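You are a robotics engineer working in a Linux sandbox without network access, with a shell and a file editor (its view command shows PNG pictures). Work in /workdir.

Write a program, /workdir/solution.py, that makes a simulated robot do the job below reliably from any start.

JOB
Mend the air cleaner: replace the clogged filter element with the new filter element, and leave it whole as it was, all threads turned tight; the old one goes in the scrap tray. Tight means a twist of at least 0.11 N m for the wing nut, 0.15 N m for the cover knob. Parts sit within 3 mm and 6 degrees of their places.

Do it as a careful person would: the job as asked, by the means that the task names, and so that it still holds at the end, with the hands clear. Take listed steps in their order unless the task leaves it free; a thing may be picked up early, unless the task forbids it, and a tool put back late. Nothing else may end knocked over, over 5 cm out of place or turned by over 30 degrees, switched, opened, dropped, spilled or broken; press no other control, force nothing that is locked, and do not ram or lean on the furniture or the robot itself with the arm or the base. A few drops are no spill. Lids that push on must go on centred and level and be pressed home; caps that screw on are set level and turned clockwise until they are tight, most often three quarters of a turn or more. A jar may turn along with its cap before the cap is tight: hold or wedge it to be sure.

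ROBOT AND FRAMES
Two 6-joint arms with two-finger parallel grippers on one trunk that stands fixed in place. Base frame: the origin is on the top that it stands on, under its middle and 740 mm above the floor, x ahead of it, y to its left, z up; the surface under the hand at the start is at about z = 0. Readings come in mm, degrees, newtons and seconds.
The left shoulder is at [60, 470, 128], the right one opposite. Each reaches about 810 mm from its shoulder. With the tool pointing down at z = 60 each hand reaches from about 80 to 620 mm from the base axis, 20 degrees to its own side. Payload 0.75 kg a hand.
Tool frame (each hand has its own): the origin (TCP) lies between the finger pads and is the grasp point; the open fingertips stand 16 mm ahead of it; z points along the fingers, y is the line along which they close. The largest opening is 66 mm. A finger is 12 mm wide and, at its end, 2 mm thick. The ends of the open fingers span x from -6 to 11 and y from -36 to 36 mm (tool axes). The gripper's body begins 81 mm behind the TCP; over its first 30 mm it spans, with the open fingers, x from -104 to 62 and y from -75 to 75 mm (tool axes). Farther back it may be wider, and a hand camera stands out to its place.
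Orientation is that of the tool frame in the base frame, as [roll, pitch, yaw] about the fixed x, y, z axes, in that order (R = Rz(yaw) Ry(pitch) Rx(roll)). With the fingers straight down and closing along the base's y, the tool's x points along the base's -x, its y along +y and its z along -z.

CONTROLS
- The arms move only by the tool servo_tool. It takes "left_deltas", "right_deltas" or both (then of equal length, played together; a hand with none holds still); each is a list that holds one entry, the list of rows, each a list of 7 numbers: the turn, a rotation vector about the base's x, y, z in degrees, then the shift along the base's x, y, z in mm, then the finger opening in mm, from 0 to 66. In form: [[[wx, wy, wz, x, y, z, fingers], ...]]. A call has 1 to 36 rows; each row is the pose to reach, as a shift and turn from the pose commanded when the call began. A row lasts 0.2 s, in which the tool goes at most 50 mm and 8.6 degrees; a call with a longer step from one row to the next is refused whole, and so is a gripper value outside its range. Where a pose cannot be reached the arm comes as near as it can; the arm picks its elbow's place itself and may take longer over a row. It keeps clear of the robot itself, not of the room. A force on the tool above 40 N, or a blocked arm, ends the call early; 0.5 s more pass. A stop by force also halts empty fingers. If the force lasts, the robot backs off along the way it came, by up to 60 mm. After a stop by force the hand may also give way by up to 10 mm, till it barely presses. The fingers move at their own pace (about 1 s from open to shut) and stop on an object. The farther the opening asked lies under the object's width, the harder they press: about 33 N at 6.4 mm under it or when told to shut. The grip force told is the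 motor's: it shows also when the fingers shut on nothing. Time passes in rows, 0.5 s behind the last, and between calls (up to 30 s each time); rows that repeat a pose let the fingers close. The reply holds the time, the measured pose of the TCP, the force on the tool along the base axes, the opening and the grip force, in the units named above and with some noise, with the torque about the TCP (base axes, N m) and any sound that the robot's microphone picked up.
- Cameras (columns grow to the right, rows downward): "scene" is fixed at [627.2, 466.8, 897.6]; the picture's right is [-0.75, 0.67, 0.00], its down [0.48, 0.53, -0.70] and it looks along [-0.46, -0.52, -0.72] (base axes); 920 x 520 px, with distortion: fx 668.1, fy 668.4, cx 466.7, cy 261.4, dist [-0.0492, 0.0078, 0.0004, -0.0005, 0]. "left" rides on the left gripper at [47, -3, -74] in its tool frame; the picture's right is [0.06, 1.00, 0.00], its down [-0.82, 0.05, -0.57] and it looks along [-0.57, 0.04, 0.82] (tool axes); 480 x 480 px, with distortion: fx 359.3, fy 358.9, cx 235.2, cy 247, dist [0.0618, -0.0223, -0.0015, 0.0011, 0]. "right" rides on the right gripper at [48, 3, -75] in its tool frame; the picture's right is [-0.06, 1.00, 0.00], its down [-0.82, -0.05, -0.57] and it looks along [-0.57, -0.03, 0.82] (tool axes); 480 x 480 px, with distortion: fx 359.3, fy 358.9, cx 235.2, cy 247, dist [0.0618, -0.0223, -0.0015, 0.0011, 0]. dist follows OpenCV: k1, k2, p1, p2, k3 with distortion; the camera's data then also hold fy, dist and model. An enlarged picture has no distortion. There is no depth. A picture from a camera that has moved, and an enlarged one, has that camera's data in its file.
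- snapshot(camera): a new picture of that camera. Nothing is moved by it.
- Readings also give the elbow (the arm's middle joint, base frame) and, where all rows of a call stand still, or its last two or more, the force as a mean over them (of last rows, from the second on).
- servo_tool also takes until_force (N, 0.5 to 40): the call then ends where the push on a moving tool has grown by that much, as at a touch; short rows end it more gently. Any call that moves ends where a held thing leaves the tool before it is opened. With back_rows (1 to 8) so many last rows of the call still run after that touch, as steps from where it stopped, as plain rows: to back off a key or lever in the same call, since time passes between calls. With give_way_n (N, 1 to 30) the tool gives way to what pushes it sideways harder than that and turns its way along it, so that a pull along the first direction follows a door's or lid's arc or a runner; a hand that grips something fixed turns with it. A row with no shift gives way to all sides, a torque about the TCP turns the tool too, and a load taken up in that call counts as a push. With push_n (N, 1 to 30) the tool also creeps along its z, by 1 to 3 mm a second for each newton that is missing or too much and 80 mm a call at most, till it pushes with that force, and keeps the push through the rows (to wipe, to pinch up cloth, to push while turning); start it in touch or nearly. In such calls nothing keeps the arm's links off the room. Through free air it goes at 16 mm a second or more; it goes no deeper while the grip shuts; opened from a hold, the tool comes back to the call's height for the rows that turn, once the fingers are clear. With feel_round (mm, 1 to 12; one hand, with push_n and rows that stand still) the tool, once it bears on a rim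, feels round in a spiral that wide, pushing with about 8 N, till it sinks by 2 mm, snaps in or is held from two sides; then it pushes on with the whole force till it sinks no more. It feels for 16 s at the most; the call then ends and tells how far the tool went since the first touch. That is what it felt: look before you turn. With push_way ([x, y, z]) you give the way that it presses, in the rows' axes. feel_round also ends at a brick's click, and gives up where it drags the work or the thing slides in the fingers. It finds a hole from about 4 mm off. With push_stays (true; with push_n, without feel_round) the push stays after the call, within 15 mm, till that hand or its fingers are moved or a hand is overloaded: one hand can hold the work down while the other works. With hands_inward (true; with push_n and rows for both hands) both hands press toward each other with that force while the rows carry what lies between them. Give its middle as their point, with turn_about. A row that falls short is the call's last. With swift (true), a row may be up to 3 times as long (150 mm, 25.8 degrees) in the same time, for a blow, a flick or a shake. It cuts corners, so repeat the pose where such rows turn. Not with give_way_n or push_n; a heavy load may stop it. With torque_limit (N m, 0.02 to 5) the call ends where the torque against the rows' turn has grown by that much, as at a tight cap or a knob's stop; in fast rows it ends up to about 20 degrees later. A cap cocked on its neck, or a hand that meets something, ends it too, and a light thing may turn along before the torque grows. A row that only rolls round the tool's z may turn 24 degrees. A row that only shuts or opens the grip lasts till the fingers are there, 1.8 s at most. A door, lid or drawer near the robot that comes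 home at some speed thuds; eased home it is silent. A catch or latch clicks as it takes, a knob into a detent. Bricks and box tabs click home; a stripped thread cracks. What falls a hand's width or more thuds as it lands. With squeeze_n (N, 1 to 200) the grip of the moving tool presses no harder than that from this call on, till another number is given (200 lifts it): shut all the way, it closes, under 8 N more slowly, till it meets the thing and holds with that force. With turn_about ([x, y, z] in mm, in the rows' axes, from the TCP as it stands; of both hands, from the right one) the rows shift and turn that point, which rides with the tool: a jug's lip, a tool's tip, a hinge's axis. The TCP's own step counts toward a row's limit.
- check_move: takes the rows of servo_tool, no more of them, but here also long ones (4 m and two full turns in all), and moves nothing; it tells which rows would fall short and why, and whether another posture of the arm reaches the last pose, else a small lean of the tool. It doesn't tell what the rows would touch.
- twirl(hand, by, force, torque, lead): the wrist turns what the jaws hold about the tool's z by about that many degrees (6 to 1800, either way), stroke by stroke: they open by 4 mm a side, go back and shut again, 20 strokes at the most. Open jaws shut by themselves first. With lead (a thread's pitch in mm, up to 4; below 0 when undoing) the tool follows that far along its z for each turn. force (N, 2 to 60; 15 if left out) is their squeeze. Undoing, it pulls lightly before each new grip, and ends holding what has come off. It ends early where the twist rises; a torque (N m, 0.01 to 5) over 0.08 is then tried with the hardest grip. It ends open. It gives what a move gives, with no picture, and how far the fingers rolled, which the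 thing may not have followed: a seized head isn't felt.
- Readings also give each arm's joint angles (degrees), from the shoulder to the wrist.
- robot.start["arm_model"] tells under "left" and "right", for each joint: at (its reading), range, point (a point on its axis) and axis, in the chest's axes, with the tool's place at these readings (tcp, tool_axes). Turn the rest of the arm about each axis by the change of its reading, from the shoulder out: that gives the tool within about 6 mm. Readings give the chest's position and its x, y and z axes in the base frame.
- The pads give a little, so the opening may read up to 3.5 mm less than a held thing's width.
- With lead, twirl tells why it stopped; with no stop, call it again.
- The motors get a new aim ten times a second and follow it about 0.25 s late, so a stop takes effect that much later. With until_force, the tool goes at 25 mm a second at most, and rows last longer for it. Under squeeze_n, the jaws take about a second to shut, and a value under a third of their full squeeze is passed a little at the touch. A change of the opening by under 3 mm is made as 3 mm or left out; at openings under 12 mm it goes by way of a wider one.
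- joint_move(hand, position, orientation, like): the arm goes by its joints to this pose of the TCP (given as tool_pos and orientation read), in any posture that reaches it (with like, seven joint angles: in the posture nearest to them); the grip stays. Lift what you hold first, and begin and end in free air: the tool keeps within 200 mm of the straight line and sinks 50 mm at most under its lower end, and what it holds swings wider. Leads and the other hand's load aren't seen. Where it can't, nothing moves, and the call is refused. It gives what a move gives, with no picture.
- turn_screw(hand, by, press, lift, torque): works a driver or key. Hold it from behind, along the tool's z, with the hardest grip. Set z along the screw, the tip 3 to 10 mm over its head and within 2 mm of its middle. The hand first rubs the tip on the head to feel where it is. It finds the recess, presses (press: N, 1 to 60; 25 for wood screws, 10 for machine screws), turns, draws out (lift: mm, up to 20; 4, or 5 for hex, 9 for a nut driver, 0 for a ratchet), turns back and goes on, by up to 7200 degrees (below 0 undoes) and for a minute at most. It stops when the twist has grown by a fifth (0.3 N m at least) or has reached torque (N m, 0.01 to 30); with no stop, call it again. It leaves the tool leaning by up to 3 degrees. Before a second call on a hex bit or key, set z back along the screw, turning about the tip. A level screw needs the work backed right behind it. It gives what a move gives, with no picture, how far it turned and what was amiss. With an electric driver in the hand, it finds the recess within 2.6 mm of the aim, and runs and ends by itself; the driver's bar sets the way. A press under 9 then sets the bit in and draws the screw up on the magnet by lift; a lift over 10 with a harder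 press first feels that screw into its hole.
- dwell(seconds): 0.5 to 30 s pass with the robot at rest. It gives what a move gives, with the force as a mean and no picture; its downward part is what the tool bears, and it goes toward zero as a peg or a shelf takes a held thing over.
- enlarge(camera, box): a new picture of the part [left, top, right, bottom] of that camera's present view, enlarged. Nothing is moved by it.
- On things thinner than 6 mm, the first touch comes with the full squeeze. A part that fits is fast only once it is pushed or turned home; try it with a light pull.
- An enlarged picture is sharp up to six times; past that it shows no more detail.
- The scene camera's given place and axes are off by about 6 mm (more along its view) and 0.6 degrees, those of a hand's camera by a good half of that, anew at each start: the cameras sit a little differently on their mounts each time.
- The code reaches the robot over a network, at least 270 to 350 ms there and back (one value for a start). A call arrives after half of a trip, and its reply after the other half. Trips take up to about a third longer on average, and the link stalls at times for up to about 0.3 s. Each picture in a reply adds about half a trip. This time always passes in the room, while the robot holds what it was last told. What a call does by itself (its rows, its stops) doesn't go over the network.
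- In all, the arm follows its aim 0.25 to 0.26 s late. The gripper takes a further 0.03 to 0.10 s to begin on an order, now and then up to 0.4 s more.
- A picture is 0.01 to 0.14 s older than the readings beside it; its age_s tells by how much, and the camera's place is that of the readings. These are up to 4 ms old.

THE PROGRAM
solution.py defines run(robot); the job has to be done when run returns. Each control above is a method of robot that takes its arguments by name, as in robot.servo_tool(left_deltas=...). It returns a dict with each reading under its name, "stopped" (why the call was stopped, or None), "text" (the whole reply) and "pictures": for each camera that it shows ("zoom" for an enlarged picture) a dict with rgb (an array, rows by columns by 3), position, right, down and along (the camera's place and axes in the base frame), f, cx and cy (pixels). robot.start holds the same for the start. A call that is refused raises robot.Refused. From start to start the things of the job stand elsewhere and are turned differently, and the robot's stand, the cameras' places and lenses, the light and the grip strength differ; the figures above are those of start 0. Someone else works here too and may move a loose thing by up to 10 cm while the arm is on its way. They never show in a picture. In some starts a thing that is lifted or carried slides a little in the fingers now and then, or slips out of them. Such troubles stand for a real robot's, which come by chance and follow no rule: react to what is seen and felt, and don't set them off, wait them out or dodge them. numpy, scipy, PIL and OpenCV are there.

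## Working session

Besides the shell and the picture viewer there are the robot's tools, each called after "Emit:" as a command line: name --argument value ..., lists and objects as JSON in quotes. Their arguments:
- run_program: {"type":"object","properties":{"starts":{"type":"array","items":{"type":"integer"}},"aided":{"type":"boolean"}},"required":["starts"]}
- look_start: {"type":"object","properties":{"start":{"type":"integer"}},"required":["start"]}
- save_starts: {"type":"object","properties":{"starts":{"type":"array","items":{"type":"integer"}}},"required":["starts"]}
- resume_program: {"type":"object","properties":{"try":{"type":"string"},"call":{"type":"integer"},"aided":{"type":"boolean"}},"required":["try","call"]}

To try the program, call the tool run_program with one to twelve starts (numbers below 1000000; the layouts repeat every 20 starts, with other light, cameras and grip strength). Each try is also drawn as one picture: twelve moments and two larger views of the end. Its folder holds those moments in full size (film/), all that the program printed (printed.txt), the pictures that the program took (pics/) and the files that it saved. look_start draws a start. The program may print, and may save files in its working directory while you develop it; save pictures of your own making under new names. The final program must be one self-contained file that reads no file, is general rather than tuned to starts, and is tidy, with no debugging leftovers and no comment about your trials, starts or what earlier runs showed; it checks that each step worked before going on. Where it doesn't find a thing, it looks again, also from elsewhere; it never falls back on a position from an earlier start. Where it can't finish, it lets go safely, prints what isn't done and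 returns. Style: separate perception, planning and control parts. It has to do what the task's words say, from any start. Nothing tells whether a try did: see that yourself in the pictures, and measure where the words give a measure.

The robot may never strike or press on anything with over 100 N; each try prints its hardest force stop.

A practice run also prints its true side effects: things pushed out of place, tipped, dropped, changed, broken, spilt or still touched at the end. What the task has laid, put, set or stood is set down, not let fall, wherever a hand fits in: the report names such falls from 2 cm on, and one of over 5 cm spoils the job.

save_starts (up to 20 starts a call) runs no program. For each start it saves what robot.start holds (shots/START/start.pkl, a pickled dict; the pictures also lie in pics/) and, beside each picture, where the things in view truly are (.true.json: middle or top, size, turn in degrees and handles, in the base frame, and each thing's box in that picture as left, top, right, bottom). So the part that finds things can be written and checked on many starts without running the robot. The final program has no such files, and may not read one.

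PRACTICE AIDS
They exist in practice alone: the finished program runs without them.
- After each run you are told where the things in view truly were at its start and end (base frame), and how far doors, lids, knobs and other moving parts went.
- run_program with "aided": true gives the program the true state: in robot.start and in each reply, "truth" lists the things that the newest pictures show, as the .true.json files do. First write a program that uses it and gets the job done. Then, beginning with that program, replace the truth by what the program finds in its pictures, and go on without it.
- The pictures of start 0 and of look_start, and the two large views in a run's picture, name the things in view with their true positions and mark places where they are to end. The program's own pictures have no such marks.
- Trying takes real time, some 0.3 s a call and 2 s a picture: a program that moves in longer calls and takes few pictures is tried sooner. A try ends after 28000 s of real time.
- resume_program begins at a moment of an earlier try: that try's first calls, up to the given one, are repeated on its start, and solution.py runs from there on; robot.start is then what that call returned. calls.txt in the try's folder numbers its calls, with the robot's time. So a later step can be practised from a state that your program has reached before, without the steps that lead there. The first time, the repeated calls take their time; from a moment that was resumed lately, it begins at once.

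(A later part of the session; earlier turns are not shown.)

```bash
cd /workdir; sed -n 905,975p runs/059_start709/dev.txt | cut -c1-260
```

```text
972 t1424 l glide<grasp_to_turn<screw_tight [188.1 18.2 105.6] h82 tl0.2 lag [-0.2 0. -0.4] F [ 0 -3 4] Tz 0.01 w 23.5  
973 t1425 l glide<grasp_to_turn<screw_tight [187.8 18. 105. ] h82 tl0.2 lag [-0.2 0.1 -0.4] F [ 0 -1 2] Tz 0.02 w 23.5  
974 t1426 l grip<grasp<grasp_to_turn [187.4 18.1 104.8] h82 tl0.1 lag [-0.2 0. -0.4] F [ 0 -1 6] Tz -0.02 w 15.4  
975 t1430 l roll<screw_tight<install [187.5 19.3 104.3] h-100 tl0.2 lag [-1.2 -0.5 -0.2] F [ 0 -2 -4] Tz 0.04 w 15.4  
976 t1431 l relax<release<screw_tight [187.5 19.3 104.3] h-100 tl0.2 lag [-1.1 -0.4 -0.1] F [-1 1 -4] Tz -0.05 w 15.4  
977 t1433 l grip<release<screw_tight [187.5 19.3 104.4] h-100 tl0.2 lag [-1.1 -0.3 -0.1] F [ 0 1 -2] Tz 0.0 w 50.5  
978 t1436 l travel<grasp_to_turn<screw_tight [188. 18.8 117.7] h80 tl0.1 lag [-1.7 -0.2 -0.2] F [ 2 -7 -4] Tz 0.02 w 50.5  
SEE wing nut sight_on_stud<see_on_stud c0.83 s0.96 v0.87 [187.6 17.3 86.2] moved [-0.4 -0.7 0.7 0.1 -0.3 -9. ] ERR [-0.4 -0.7 0.9] yaw -0.0 tilt 0.3/0
981 t1439 l grip<grasp_to_turn<screw_tight [187.5 18.9 118.4] h80 tl0.1 lag [-1.6 -0.2 -0.2] F [ 3 -9 -1] Tz -0.02 w 23.5  
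982 t1440 l glide<grasp_to_turn<screw_tight [188.2 18.3 116.3] h80 tl0.3 lag [-0.1 -0. -0.3] F [ 1 -2 5] Tz -0.02 w 23.5  
983 t1442 l glide<grasp_to_turn<screw_tight [188. 18. 113.6] h81 tl0.2 lag [-0.2 0.1 -0.3] F [ 0 -3 4] Tz 0.0 w 23.5  
984 t1443 l glide<grasp_to_turn<screw_tight [187.7 18.1 111. ] h80 tl0.2 lag [-0.2 0. -0.3] F [ 2 -2 5] Tz 0.04 w 23.5  
985 t1444 l glide<grasp_to_turn<screw_tight [188.2 17.7 108.5] h81 tl0.3 lag [-0.2 0.1 -0.2] F [ 0 -2 5] Tz 0.01 w 23.5  
986 t1445 l glide<grasp_to_turn<screw_tight [188.1 17.5 107.4] h81 tl0.3 lag [-0.2 0.3 -0.4] F [ 1 -2 5] Tz 0.02 w 23.5  
987 t1446 l glide<grasp_to_turn<screw_tight [187.7 18.3 104.2] h80 tl0.3 lag [-0.2 0. -0.2] F [ 0 -2 4] Tz -0.02 w 23.5  
988 t1448 l grip<grasp<grasp_to_turn [187.5 18.4 103.8] h80 tl0.3 lag [-0.2 -0.1 -0.2] F [0 0 5] Tz -0.02 w 15.4  
990 t1460 l roll<screw_tight<install [187.4 19.1 103.4] h-100 tl0.4 lag [-1.1 -0.6 -0.2] F [-2 7 -7] Tz 0.01 w 15.4  
991 t1462 l relax<release<screw_tight [187.4 19.1 103.4] h-100 tl0.4 lag [-1.1 -0.4 -0.1] F [-1 1 -4] Tz -0.02 w 15.4  
992 t1463 l grip<release<screw_tight [187.5 19. 103.6] h-100 tl0.4 lag [-1.2 -0.3 -0.1] F [-1 0 -2] Tz 0.02 w 50.5  
993 t1466 l travel<grasp_to_turn<screw_tight [188.1 17.4 117.2] h80 tl0.3 lag [-1.8 -0.2 0. ] F [ 2 -8 -3] Tz 0.01 w 50.5  
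SEE wing nut sight_on_stud<see_on_stud c0.81 s0.89 v0.84 [187.6 17.1 85.5] moved [-0.4 -0.9 0.5 0.2 -0.2 -8.4] ERR [-0.4 -0.9 0.2] yaw -0.4 tilt 0.3/0
996 t1470 l grip<grasp_to_turn<screw_tight [187.8 17.4 118.5] h80 tl0.5 lag [-1.6 -0.3 0.1] F [ 4 -14 0] Tz -0.04 w 23.5  
997 t1471 l glide<grasp_to_turn<screw_tight [188.4 17.9 116.3] h81 tl0.7 lag [-0.1 -0.1 -0.1] F [ 1 -2 5] Tz 0.03 w 23.5  
998 t1472 l glide<grasp_to_turn<screw_tight [188.2 17.8 113.5] h81 tl0.6 lag [-0.1 -0.1 -0.1] F [ 0 -2 5] Tz -0.01 w 23.5  
999 t1473 l glide<grasp_to_turn<screw_tight [188.1 18.4 110.2] h81 tl0.6 lag [-0. -0.3 0.1] F [ 0 -2 5] Tz -0.03 w 23.5  
1000 t1474 l glide<grasp_to_turn<screw_tight [187.8 18.1 106.7] h81 tl0.6 lag [ 0. -0.3 0.1] F [ 1 -2 5] Tz 0.01 w 23.5  
1001 t1476 l glide<grasp_to_turn<screw_tight [187.9 18.2 101.4] h81 tl0.3 lag [-0.3 -0.2 -0. ] F [-1 3 1] Tz -0.04 w 23.5  
1002 t1477 l grip<grasp<grasp_to_turn [187.8 18.8 100.1] h81 tl0.2 lag [-0.4 -0.1 -0.3] F [-2 8 0] Tz 0.01 w 15.4  
1003 t1489 l roll<screw_tight<install [187.8 17.9 101.8] h-56 tl0.4 lag [-0.4 0. -0. ] F [ 0 -2 3] Tz -0.04 w 15.4 stopped in row 30 (left hand): the force on the tool passed its limit at 40 N (the readings are from after the 
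1004 t1490 l wind<wind_up<screw_tight [187.8 17.9 101.7] h-60 tl0.5 lag [-0.3 -0.1 0.1] F [ 1 -4 4] Tz 0.06 w 15.4  
1005 t1491 l wind<wind_up<screw_tight [187.7 18. 101.7] h-64 tl0.5 lag [-0.3 -0.1 0.1] F [ 0 -2 2] Tz 0.04 w 15.4  
1006 t1493 l wind<wind_up<screw_tight [187.6 18.1 101.6] h-68 tl0.6 lag [-0.3 -0.2 0.2] F [ 0 -1 2] Tz 0.07 w 15.4  
1007 t1494 l wind<wind_up<screw_tight [187.6 18. 101.6] h-72 tl0.6 lag [-0.3 -0.1 0.1] F [0 3 0] Tz -0.01 w 15.4  
1008 t1495 l wind<wind_up<screw_tight [187.6 18.1 101.8] h-76 tl0.7 lag [-0.3 -0.1 0.2] F [0 1 2] Tz 0.08 w 15.4  
1009 t1496 l wind<wind_up<screw_tight [187.6 18. 101.8] h-80 tl0.7 lag [-0.3 -0.1 0.2] F [-1 4 0] Tz -0.01 w 15.4  
1010 t1497 l wind<wind_up<screw_tight [187.6 18.1 101.7] h-84 tl0.8 lag [-0.3 -0.2 0.2] F [ 1 -2 4] Tz 0.05 w 15.4  
1011 t1498 l wind<wind_up<screw_tight [187.5 17.8 101.6] h-88 tl0.9 lag [-0.3 -0.1 0.1] F [-2 5 0] Tz 0.01 w 15.4  
1012 t1500 l wind<wind_up<screw_tight [187.4 17.8 101.6] h-92 tl0.9 lag [-0.4 -0. 0.1] F [ 0 -2 4] Tz 0.12 w 15.4  
1013 t1501 l wind<wind_up<screw_tight [187.4 17.9 101.6] h-96 tl1.1 lag [-0.3 -0.1 0.1] F [-1 4 0] Tz 0.05 w 15.4  
1014 t1502 l wind<wind_up<screw_tight [187.3 17.9 101.6] h-100 tl1.1 lag [-0.4 0. -0. ] F [ 0 -3 2] Tz 0.13 w 15.4  
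1015 t1503 l wind<wind_up<screw_tight [187.2 18.2 101.7] h-103 tl0.9 lag [-0.4 0. -0.1] F [-1 4 -1] Tz 0.15 w 15.4  
1016 t1504 l wind<wind_up<screw_tight [187.2 18. 101.7] h-108 tl1.2 lag [-0.4 0.1 -0.1] F [-2 4 0] Tz 0.06 w 15.4  
1017 t1505 l wind<wind_up<screw_tight [187.2 18.1 101.4] h-112 tl1.2 lag [-0.4 -0. -0. ] F [ 1 -5 4] Tz 0.05 w 15.1  
1018 t1506 l relax<release<screw_tight [187.2 18.2 101.5] h-112 tl1.6 lag [-1.2 -0.3 -0.2] F [-1 4 -9] Tz -0.07 w 15.1  
1019 t1509 l grip<release<screw_tight [187.2 18.1 101.5] h-112 tl1.6 lag [-1.2 -0.2 -0.3] F [ 0 1 -2] Tz 0.01 w 50.2  
1020 t1512 l travel<grasp_to_turn<screw_tight [186.4 19.2 116.2] h80 tl1.2 lag [-2.3 0.8 -1.5] F [ 1 -3 -5] Tz -0.04 w 50.2  
SEE wing nut sight_on_stud<see_on_stud c0.80 s0.86 v0.83 [187.6 17.1 84.7] moved [ -0.3 -0.9 0.3 0.1 -0.2 -11. ] ERR [-0.3 -0.9 0.4] yaw -0.0 tilt 0.2/0
1023 t1515 l grip<grasp_to_turn<screw_tight [186.4 18.8 117.6] h80 tl0.9 lag [-2.1 0.8 -1.4] F [ 2 -3 -4] Tz 0.0 w 23.2  
1024 t1517 l glide<grasp_to_turn<screw_tight [188.8 19.4 112.2] h79 tl1.9 lag [-0.9 1. -1.9] F [-2 9 -1] Tz 0.07 w 23.2  
1025 t1518 l glide<grasp_to_turn<screw_tight [188.5 17.1 109. ] h79 tl1.8 lag [-0.8 1.2 -1.8] F [0 4 0] Tz 0.06 w 23.2  
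1026 t1519 l glide<grasp_to_turn<screw_tight [188.3 16.4 107. ] h79 tl1.7 lag [-0.6 1.4 -1.5] F [ 0 -2 4] Tz -0.03 w 23.2  
1027 t1520 l glide<grasp_to_turn<screw_tight [188.4 17. 105.1] h79 tl2.1 lag [-0.6 1.2 -1.2] F [-1 1 2] Tz 0.01 w 23.2  
1028 t1521 l glide<grasp_to_turn<screw_tight [187.9 18.4 102.1] h79 tl2.8 lag [-0.7 1.1 -1.4] F [-1 4 1] Tz -0.04 w 23.2  
1029 t1523 l grip<grasp<grasp_to_turn [187.5 18.4 101.5] h78 tl2.9 lag [-0.8 1.2 -1.5] F [0 6 1] Tz 0.0 w 15.4  
1030 t1526 l roll<screw_tight<install [187.4 18.3 102.8] h47 tl3.7 lag [-0.4 0. -0. ] F [-1 4 0] Tz -0.08 w 15.1 stopped in row 7 (left hand): the torque grew by the amount asked; the commanded pose is now the measured one 
1031 t1527 l wind<wind_up<screw_tight [187.4 18.3 102.8] h44 tl3.6 lag [-0.3 -0.1 0.1] F [ 1 -1 0] Tz 0.09 w 15.1  
1032 t1528 l wind<wind_up<screw_tight [187.4 18.3 102.7] h40 tl3.5 lag [-0.3 -0.2 0.2] F [ 1 -3 1] Tz 0.13 w 15.1  
1033 t1529 l wind<wind_up<screw_tight [187.4 18.4 102.7] h37 tl3.4 lag [-0.2 -0.2 0.3] F [-2 9 0] Tz 0.18 w 15.1  
1034 t1530 l wind<wind_up<screw_tight [187.2 18.3 103. ] h33 tl3.5 lag [-0.3 0. -0. ] F [-3 11 0] Tz 0.2 w 15.1  
1035 t1531 l wind<wind_up<screw_tight [187.1 18.4 102.9] h29 tl3.4 lag [-0.3 -0. 0. ] F [ 1 -2 0] Tz 0.14 w 15.1  
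1036 t1532 l wind<wind_up<screw_tight [187.2 18.3 102.9] h25 tl3.4 lag [-0.4 0.1 -0.1] F [-3 11 0] Tz 0.23 w 15.1  
1037 t1534 l wind<wind_up<screw_tight [187.3 18.2 102.8] h21 tl3.3 lag [-0.4 0.2 -0.1] F [-1 3 1] Tz 0.22 w 15.1  
1038 t1535 l wind<wind_up<screw_tight [187.2 18.2 102.9] h17 tl3.2 lag [-0.4 0. 0. ] F [-3 8 0] Tz 0.23 w 15.1  
1039 t1536 l wind<wind_up<screw_tight [187.2 18.1 102.8] h14 tl3.2 lag [-0.4 0.1 -0.1] F [-4 8 0] Tz 0.28 w 15.1  
1040 t1537 l wind<wind_up<screw_tight [187.2 18.1 102.7] h10 tl3.3 lag [-0.4 0.1 -0. ] F [-3 10 0] Tz 0.37 w 15.4  
1041 t1538 l relax<release<screw_tight [187.2 18.1 102.6] h10 tl3.0 lag [-1.2 -0.3 -0.1] F [-1 4 -6] Tz -0.09 w 15.1  
1042 t1540 l grip<release<screw_tight [187.2 18.1 102.7] h10 tl3.0 lag [-1.2 -0.3 -0.2] F [ 0 2 -2] Tz 0.03 w 50.2  
1043 t1541 l go_straight<rise<install [187.1 16.6 132.8] h11 tl2.6 lag [-1.7 -0.1 -0.3] F [-1 -1 -6] Tz -0.03 w 50.2  
1044 t1546 l travel<fly<view_from [188.8 15.9 144. ] h-90 tl0.6 lag [-1. 2.3 -2.4] F [ 0 -2 4] Tz 0.06 w 66.1  
1045 t1547 l ANCHOR moved [ 0.3 1.8 -11.9 -0. -0.2 -0.6] adrift False lag [ 0.17 -1. -0.05 -0.03 -0.02 -0.16]
SEE wing nut sight_on_stud<seek_on_stud c0.79 s0.73 v0.87 [187.6 18.7 83. ] moved [ -0.3 0.7 -1.3 -0.1 -0.1 -44.5] ERR [-0.3 0.7 -1.4] yaw 0.5 tilt 0.2/0
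```

Emit:
run_program --starts '[1200,1201,1203,1205,1208,1209,1210,1212,1213,1214,1215,1216]'

```text
start 1200: the program ran to its end; ended at 1786 s after 1228 calls; force stops 0; side effects: none; picture: runs/060_start1200/film.png
truly, at the start (base frame, mm): new filter element middle [122.0, -273.0, 23.0], turned 36.0 degrees; air cleaner cover middle [170.0, -70.0, 68.0], turned 90.0 degrees; cover knob middle [170.0, -70.0, 121.0], turned 90.0 degrees; scrap top [50.0, 200.0, 4.0], turned 90.0 degrees
truly, at the end (base frame, mm): air cleaner cover middle [170.0, -71.0, 68.0], turned 90.0 degrees; cover knob middle [170.0, -70.0, 121.0], turned -112.0 degrees; clogged filter element middle [48.0, 198.0, 27.0], turned 89.0 degrees; scrap top [50.0, 200.0, 4.0], turned 90.0 degrees; scrap tray middle [50.0, 200.0, 15.0], turned 90.0 degrees

start 1201: the program ran to its end; ended at 1742 s after 1208 calls; force stops 0; side effects: none; picture: runs/060_start1201/film.png
truly, at the start (base frame, mm): new filter element middle [119.0, -272.0, 23.0], turned 6.0 degrees; air cleaner cover middle [220.0, -120.0, 68.0], turned 90.0 degrees; cover knob middle [220.0, -120.0, 121.0], turned 90.0 degrees; scrap top [100.0, 150.0, 4.0], turned 90.0 degrees
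truly, at the end (base frame, mm): air cleaner cover middle [220.0, -120.0, 68.0], turned 90.0 degrees; cover knob middle [220.0, -120.0, 121.0], turned -117.0 degrees; clogged filter element middle [100.0, 150.0, 27.0], turned 90.0 degrees; scrap top [100.0, 150.0, 4.0], turned 90.0 degrees; scrap tray middle [100.0, 150.0, 15.0], turned 90.0 degrees

start 1203: the program ran to its end; ended at 1741 s after 1206 calls; force stops 0; side effects: none; picture: runs/060_start1203/film.png
truly, at the start (base frame, mm): new filter element middle [213.0, 212.0, 23.0], turned -123.0 degrees; air cleaner cover middle [180.0, 20.0, 68.0], turned -90.0 degrees; cover knob middle [180.0, 20.0, 121.0], turned -90.0 degrees; scrap top [300.0, -250.0, 4.0], turned -90.0 degrees; scrap tray middle [300.0, -250.0, 15.0], turned -90.0 degrees; leaflet middle [503.0, 149.0, 133.0], turned -108.0 degrees
truly, at the end (base frame, mm): air cleaner cover middle [180.0, 21.0, 68.0], turned -90.0 degrees; cover knob middle [180.0, 20.0, 121.0], turned -86.0 degrees; clogged filter element middle [302.0, -250.0, 27.0], turned -90.0 degrees; scrap top [300.0, -250.0, 4.0], turned -90.0 degrees; scrap tray middle [300.0, -250.0, 15.0], turned -90.0 degrees; leaflet middle [503.0, 149.0, 133.0], turned -108.0 degrees

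start 1205: the program ran to its end; ended at 1692 s after 1170 calls; force stops 0; side effects: none; picture: runs/060_start1205/film.png
truly, at the start (base frame, mm): new filter element middle [307.0, -102.0, 23.0], turned -172.0 degrees; air cleaner cover middle [170.0, -20.0, 68.0], turned 90.0 degrees; cover knob middle [170.0, -20.0, 121.0], turned 90.0 degrees; scrap tray middle [50.0, 250.0, 15.0], turned 90.0 degrees
truly, at the end (base frame, mm): air cleaner cover middle [170.0, -19.0, 68.0], turned 90.0 degrees; cover knob middle [170.0, -20.0, 121.0], turned -111.0 degrees; clogged filter element middle [50.0, 248.0, 27.0], turned 90.0 degrees; scrap top [50.0, 250.0, 4.0], turned 90.0 degrees; scrap tray middle [50.0, 250.0, 15.0], turned 90.0 degrees

start 1208: the program ran to its end; ended at 1959 s after 1373 calls; force stops 0; side effects: none; picture: runs/060_start1208/film.png
truly, at the start (base frame, mm): new filter element middle [313.0, 246.0, 23.0], turned 17.0 degrees; air cleaner cover middle [230.0, 70.0, 68.0], turned -90.0 degrees; cover knob middle [230.0, 70.0, 121.0], turned -90.0 degrees; scrap top [350.0, -200.0, 4.0], turned -90.0 degrees; scrap tray middle [350.0, -200.0, 15.0], turned -90.0 degrees; leaflet middle [563.0, 10.0, 133.0], turned -92.0 degrees
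truly, at the end (base frame, mm): air cleaner cover middle [230.0, 70.0, 68.0], turned -90.0 degrees; cover knob middle [230.0, 70.0, 121.0], turned -92.0 degrees; clogged filter element middle [350.0, -198.0, 27.0], turned -90.0 degrees; scrap top [350.0, -200.0, 4.0], turned -90.0 degrees; scrap tray middle [350.0, -200.0, 15.0], turned -90.0 degrees

start 1209: the program ran to its end; ended at 1825 s after 1266 calls; force stops 0; side effects: none; picture: runs/060_start1209/film.png
truly, at the start (base frame, mm): new filter element middle [299.0, 342.0, 23.0], turned -97.0 degrees; air cleaner cover middle [180.0, 20.0, 68.0], turned -90.0 degrees; cover knob middle [180.0, 20.0, 121.0], turned -90.0 degrees; scrap top [300.0, -250.0, 4.0], turned -90.0 degrees; leaflet middle [544.0, -98.0, 133.0], turned -81.0 degrees; scrap tray middle [300.0, -250.0, 15.0], turned -90.0 degrees
truly, at the end (base frame, mm): air cleaner cover middle [181.0, 19.0, 68.0], turned -90.0 degrees; cover knob middle [180.0, 20.0, 121.0], turned -89.0 degrees; clogged filter element middle [301.0, -249.0, 27.0], turned -90.0 degrees; scrap top [300.0, -250.0, 4.0], turned -90.0 degrees; scrap tray middle [300.0, -250.0, 15.0], turned -90.0 degrees

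start 1210: the program ran to its end; ended at 1830 s after 1295 calls; force stops 0; side effects: none; picture: runs/060_start1210/film.png
truly, at the start (base frame, mm): new filter element middle [345.0, 239.0, 23.0], turned 151.0 degrees; air cleaner cover middle [230.0, 70.0, 68.0], turned -90.0 degrees; cover knob middle [230.0, 70.0, 121.0], turned -90.0 degrees; scrap top [350.0, -200.0, 4.0], turned -90.0 degrees; scrap tray middle [350.0, -200.0, 15.0], turned -90.0 degrees; leaflet middle [598.0, 67.0, 133.0], turned -82.0 degrees
truly, at the end (base frame, mm): air cleaner cover middle [230.0, 69.0, 68.0], turned -90.0 degrees; cover knob middle [230.0, 70.0, 121.0], turned -100.0 degrees; clogged filter element middle [349.0, -200.0, 27.0], turned -90.0 degrees; scrap top [350.0, -200.0, 4.0], turned -90.0 degrees; scrap tray middle [350.0, -200.0, 15.0], turned -90.0 degrees

start 1212: the program ran to its end; ended at 1766 s after 1216 calls; force stops 0; side effects: none; picture: runs/060_start1212/film.png
truly, at the start (base frame, mm): new filter element middle [229.0, 246.0, 23.0], turned 56.0 degrees; air cleaner cover middle [230.0, 70.0, 68.0], turned -90.0 degrees; cover knob middle [230.0, 70.0, 121.0], turned -90.0 degrees; scrap top [350.0, -200.0, 4.0], turned -90.0 degrees; scrap tray middle [350.0, -200.0, 15.0], turned -90.0 degrees; leaflet middle [561.0, -10.0, 133.0], turned -87.0 degrees
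truly, at the end (base frame, mm): air cleaner cover middle [230.0, 69.0, 68.0], turned -90.0 degrees; cover knob middle [230.0, 70.0, 121.0], turned -93.0 degrees; clogged filter element middle [351.0, -197.0, 27.0], turned -90.0 degrees; scrap top [350.0, -200.0, 4.0], turned -90.0 degrees; scrap tray middle [350.0, -200.0, 15.0], turned -90.0 degrees

start 1213: the program ran to its end; ended at 1748 s after 1230 calls; force stops 0; side effects: none; picture: runs/060_start1213/film.png
truly, at the start (base frame, mm): new filter element middle [251.0, 271.0, 23.0], turned -35.0 degrees; air cleaner cover middle [130.0, -30.0, 68.0], turned -90.0 degrees; cover knob middle [130.0, -30.0, 121.0], turned -90.0 degrees; scrap top [250.0, -300.0, 4.0], turned -90.0 degrees; leaflet middle [461.0, -89.0, 133.0], turned -79.0 degrees; scrap tray middle [250.0, -300.0, 15.0], turned -90.0 degrees
truly, at the end (base frame, mm): air cleaner cover middle [130.0, -31.0, 68.0], turned -91.0 degrees; cover knob middle [130.0, -30.0, 121.0], turned -95.0 degrees; clogged filter element middle [250.0, -301.0, 27.0], turned -90.0 degrees; scrap top [250.0, -300.0, 4.0], turned -90.0 degrees; scrap tray middle [250.0, -300.0, 15.0], turned -90.0 degrees; leaflet middle [461.0, -89.0, 133.0], turned -79.0 degrees

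start 1214: the program ran to its end; ended at 1923 s after 1349 calls; force stops 0; side effects: none; picture: runs/060_start1214/film.png
truly, at the start (base frame, mm): new filter element middle [61.0, -198.0, 23.0], turned 92.0 degrees; air cleaner cover middle [170.0, -120.0, 68.0], turned 90.0 degrees; cover knob middle [170.0, -120.0, 121.0], turned 90.0 degrees
truly, at the end (base frame, mm): air cleaner cover middle [170.0, -120.0, 68.0], turned 91.0 degrees; cover knob middle [170.0, -120.0, 121.0], turned -114.0 degrees; clogged filter element middle [49.0, 153.0, 27.0], turned 90.0 degrees; scrap top [50.0, 150.0, 4.0], turned 90.0 degrees; scrap tray middle [50.0, 150.0, 15.0], turned 90.0 degrees

start 1215: the program ran to its end; ended at 1840 s after 1263 calls; force stops 0; side effects: none; picture: runs/060_start1215/film.png
truly, at the start (base frame, mm): new filter element middle [326.0, 200.0, 23.0], turned 11.0 degrees; air cleaner cover middle [230.0, 70.0, 68.0], turned -90.0 degrees; cover knob middle [230.0, 70.0, 121.0], turned -90.0 degrees; scrap top [350.0, -200.0, 4.0], turned -90.0 degrees; scrap tray middle [350.0, -200.0, 15.0], turned -90.0 degrees; leaflet middle [552.0, 152.0, 133.0], turned -88.0 degrees
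truly, at the end (base frame, mm): air cleaner cover middle [230.0, 69.0, 68.0], turned -90.0 degrees; cover knob middle [230.0, 70.0, 121.0], turned -97.0 degrees; clogged filter element middle [350.0, -199.0, 27.0], turned -90.0 degrees; scrap top [350.0, -200.0, 4.0], turned -90.0 degrees; scrap tray middle [350.0, -200.0, 15.0], turned -90.0 degrees

start 1216: the program ran to its end; ended at 1663 s after 1214 calls; force stops 0; side effects: none; picture: runs/060_start1216/film.png
truly, at the start (base frame, mm): new filter element middle [295.0, -177.0, 23.0], turned 80.0 degrees; air cleaner cover middle [220.0, -20.0, 68.0], turned 90.0 degrees; cover knob middle [220.0, -20.0, 121.0], turned 90.0 degrees; scrap top [100.0, 250.0, 4.0], turned 90.0 degrees; scrap tray middle [100.0, 250.0, 15.0], turned 90.0 degrees
truly, at the end (base frame, mm): air cleaner cover middle [220.0, -19.0, 68.0], turned 90.0 degrees; cover knob middle [220.0, -20.0, 121.0], turned -111.0 degrees; clogged filter element middle [99.0, 249.0, 27.0], turned 90.0 degrees; scrap top [100.0, 250.0, 4.0], turned 90.0 degrees; scrap tray middle [100.0, 250.0, 15.0], turned 90.0 degrees
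```

```bash
cd /workdir; cat dev/t_sheet.py; for d in runs/060_*; do echo $d $(ls $d/pics/*.png | wc -l) $(wc -c < $d/printed.txt); done; cat runs/060_start1208/printed.txt; head -5 runs/060_start1208/calls.txt
```

```text
import sys,glob,os,json
sys.path.insert(0,'/workdir/dev')
from dv import *
d=glob.glob('/workdir/runs/%s'%sys.argv[1])[0]
lo=int(sys.argv[2]) if len(sys.argv)>2 else 0; hi=int(sys.argv[3]) if len(sys.argv)>3 else 99999
w=int(sys.argv[4]) if len(sys.argv)>4 else 150; cols=int(sys.argv[5]) if len(sys.argv)>5 else 13
fs=sorted((f for f in glob.glob(d+'/pics/*.png') if 'scene' not in f),key=lambda f:int(os.path.basename(f).split('_')[0]))
fs=[f for f in fs if lo<=int(os.path.basename(f).split('_')[0])<=hi]
sheet([cv2.imread(f) for f in fs],cols,w,[os.path.basename(f)[:-4].replace('_left','L').replace('_right','R') for f in fs],out=sys.argv[6] if len(sys.argv)>6 else '/tmp/a.png')
print(len(fs))
runs/060_start1200 123 0
runs/060_start1201 122 0
runs/060_start1203 127 0
runs/060_start1205 122 0
runs/060_start1208 144 0
runs/060_start1209 126 0
runs/060_start1210 126 0
runs/060_start1212 128 0
runs/060_start1213 128 0
runs/060_start1214 143 0
runs/060_start1215 127 0
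runs/060_start1216 123 0
1 2.3 s servo_tool
2 3.4 s joint_move
3 6.4 s servo_tool
4 7.5 s joint_move
5 7.9 s snapshot
```

```bash
cd /workdir; ls runs/060_start1200/pics | head -12; ls runs/060_start1200/pics/*.png | grep -c scene; for s in 1200 1201 1203 1205 1208 1209 1210 1212 1213 1214 1215 1216; do python dev/t_sheet.py 060_start$s 110 9999 150 13 /tmp/s$s.png; done
```

```text
000_left.json
000_left.png
000_right.json
000_right.png
000_scene.json
000_scene.png
006_scene.json
006_scene.png
010_left.json
010_left.png
013_left.json
013_left.png
2
98
97
102
97
116
101
101
103
103
117
102
98
```

View /tmp/s1208.png

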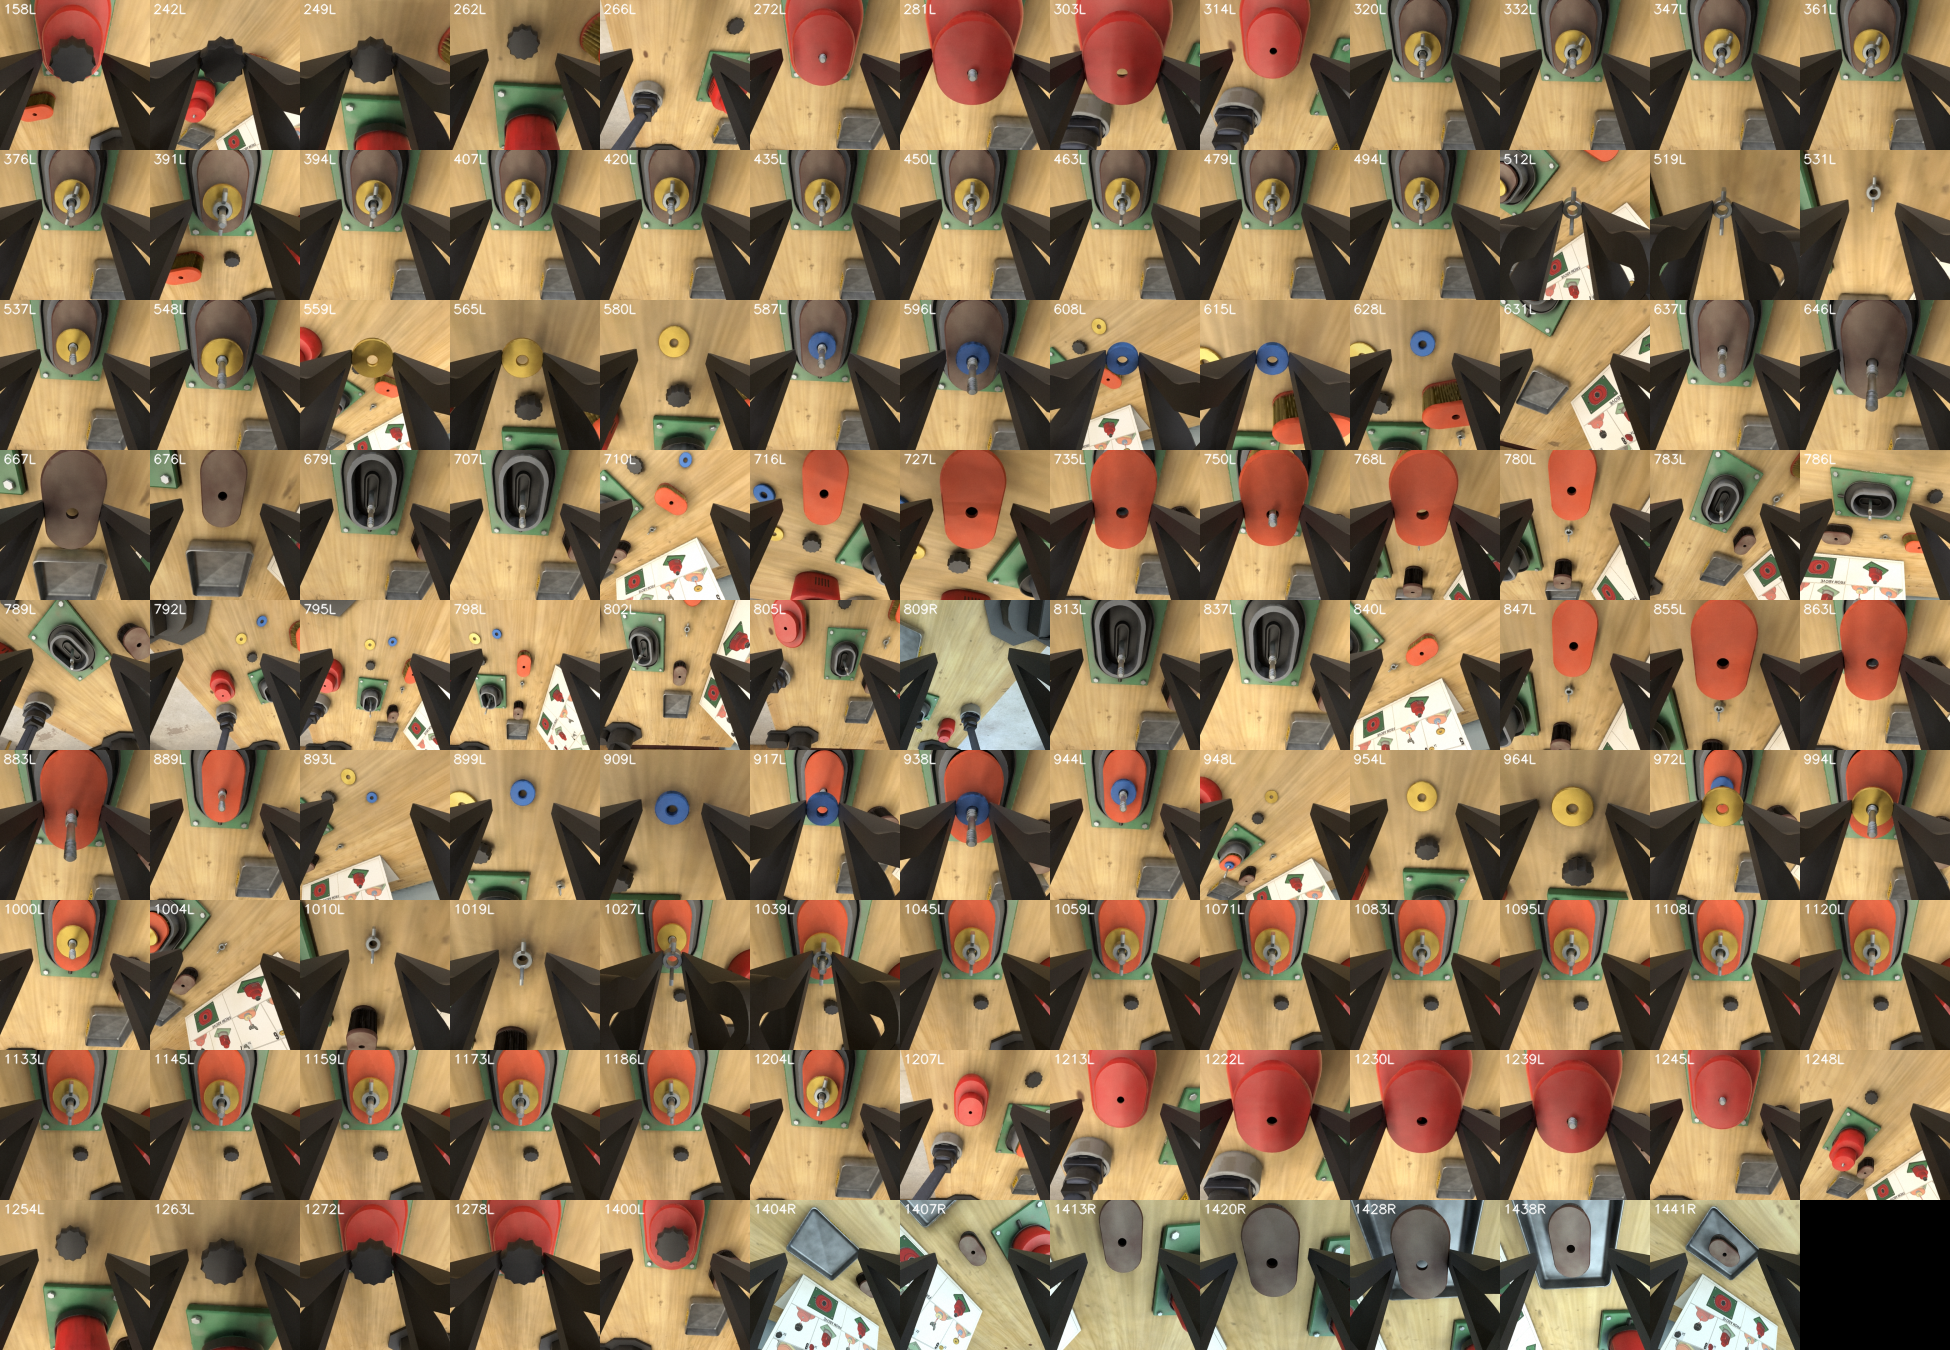

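View /tmp/s1214.png

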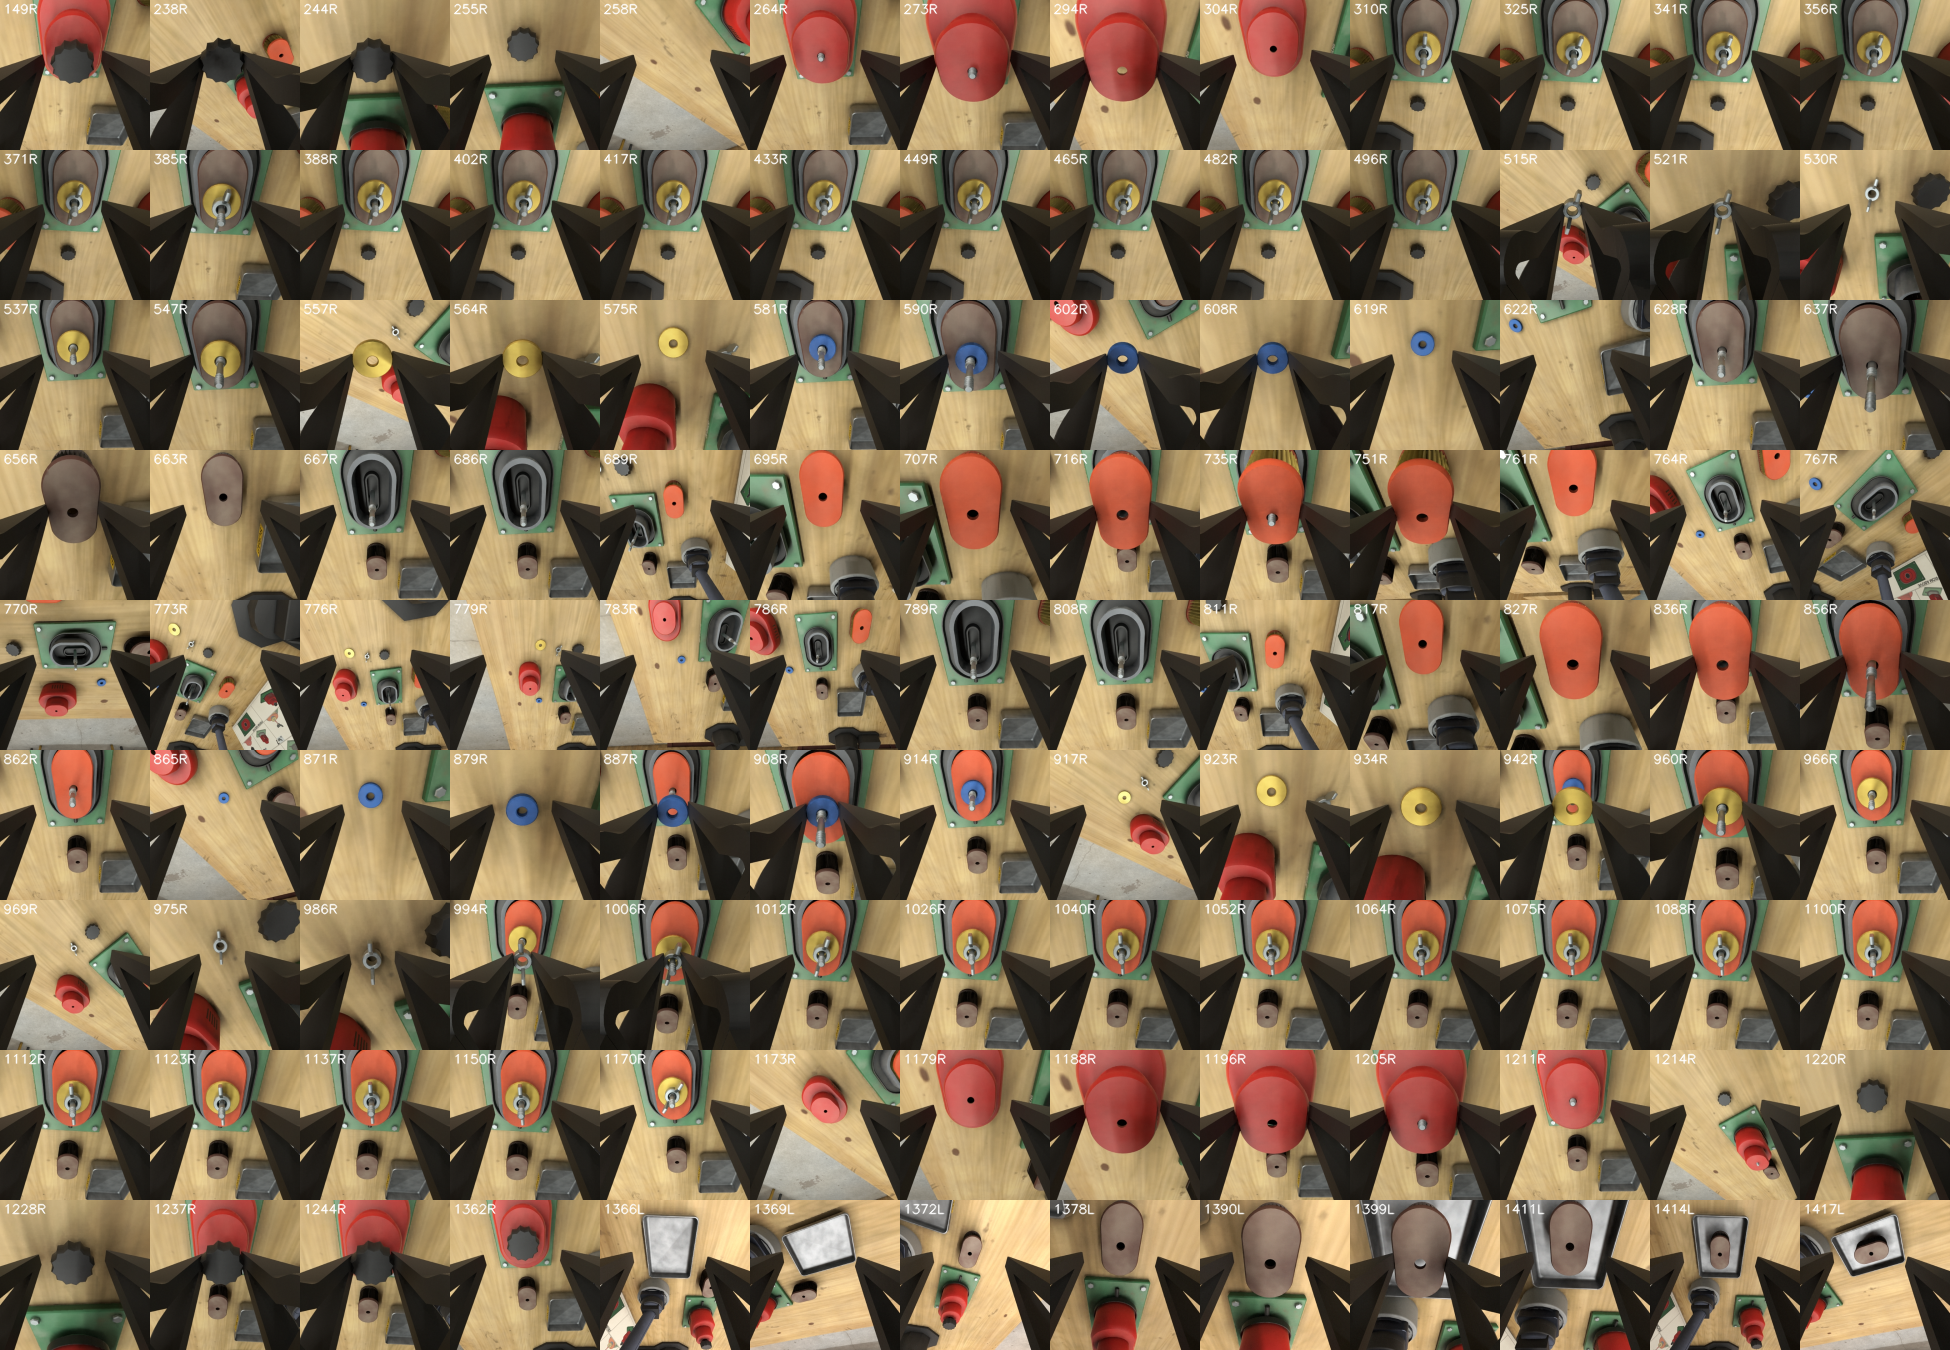

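```bash
cd /workdir; for s in 1200 1201 1203 1205 1209 1210 1212 1213 1215 1216; do python dev/t_sheet.py 060_start$s 110 9999 90 21 /tmp/s$s.png >/dev/null; done; python - <<'E'
import cv2,numpy as np
for n,g in (('A',(1200,1201,1203)),('B',(1205,1209,1210)),('C',(1212,1213,1215,1216))):
    ims=[]
    for s in g:
        im=cv2.imread(f'/tmp/s{s}.png'); bar=np.zeros((16,im.shape[1],3),np.uint8); cv2.putText(bar,str(s),(2,13),0,0.5,(255,255,255),1); ims+=[bar,im]
    cv2.imwrite(f'/tmp/g{n}.png',np.vstack(ims))
E
```

```text
(no output)
```

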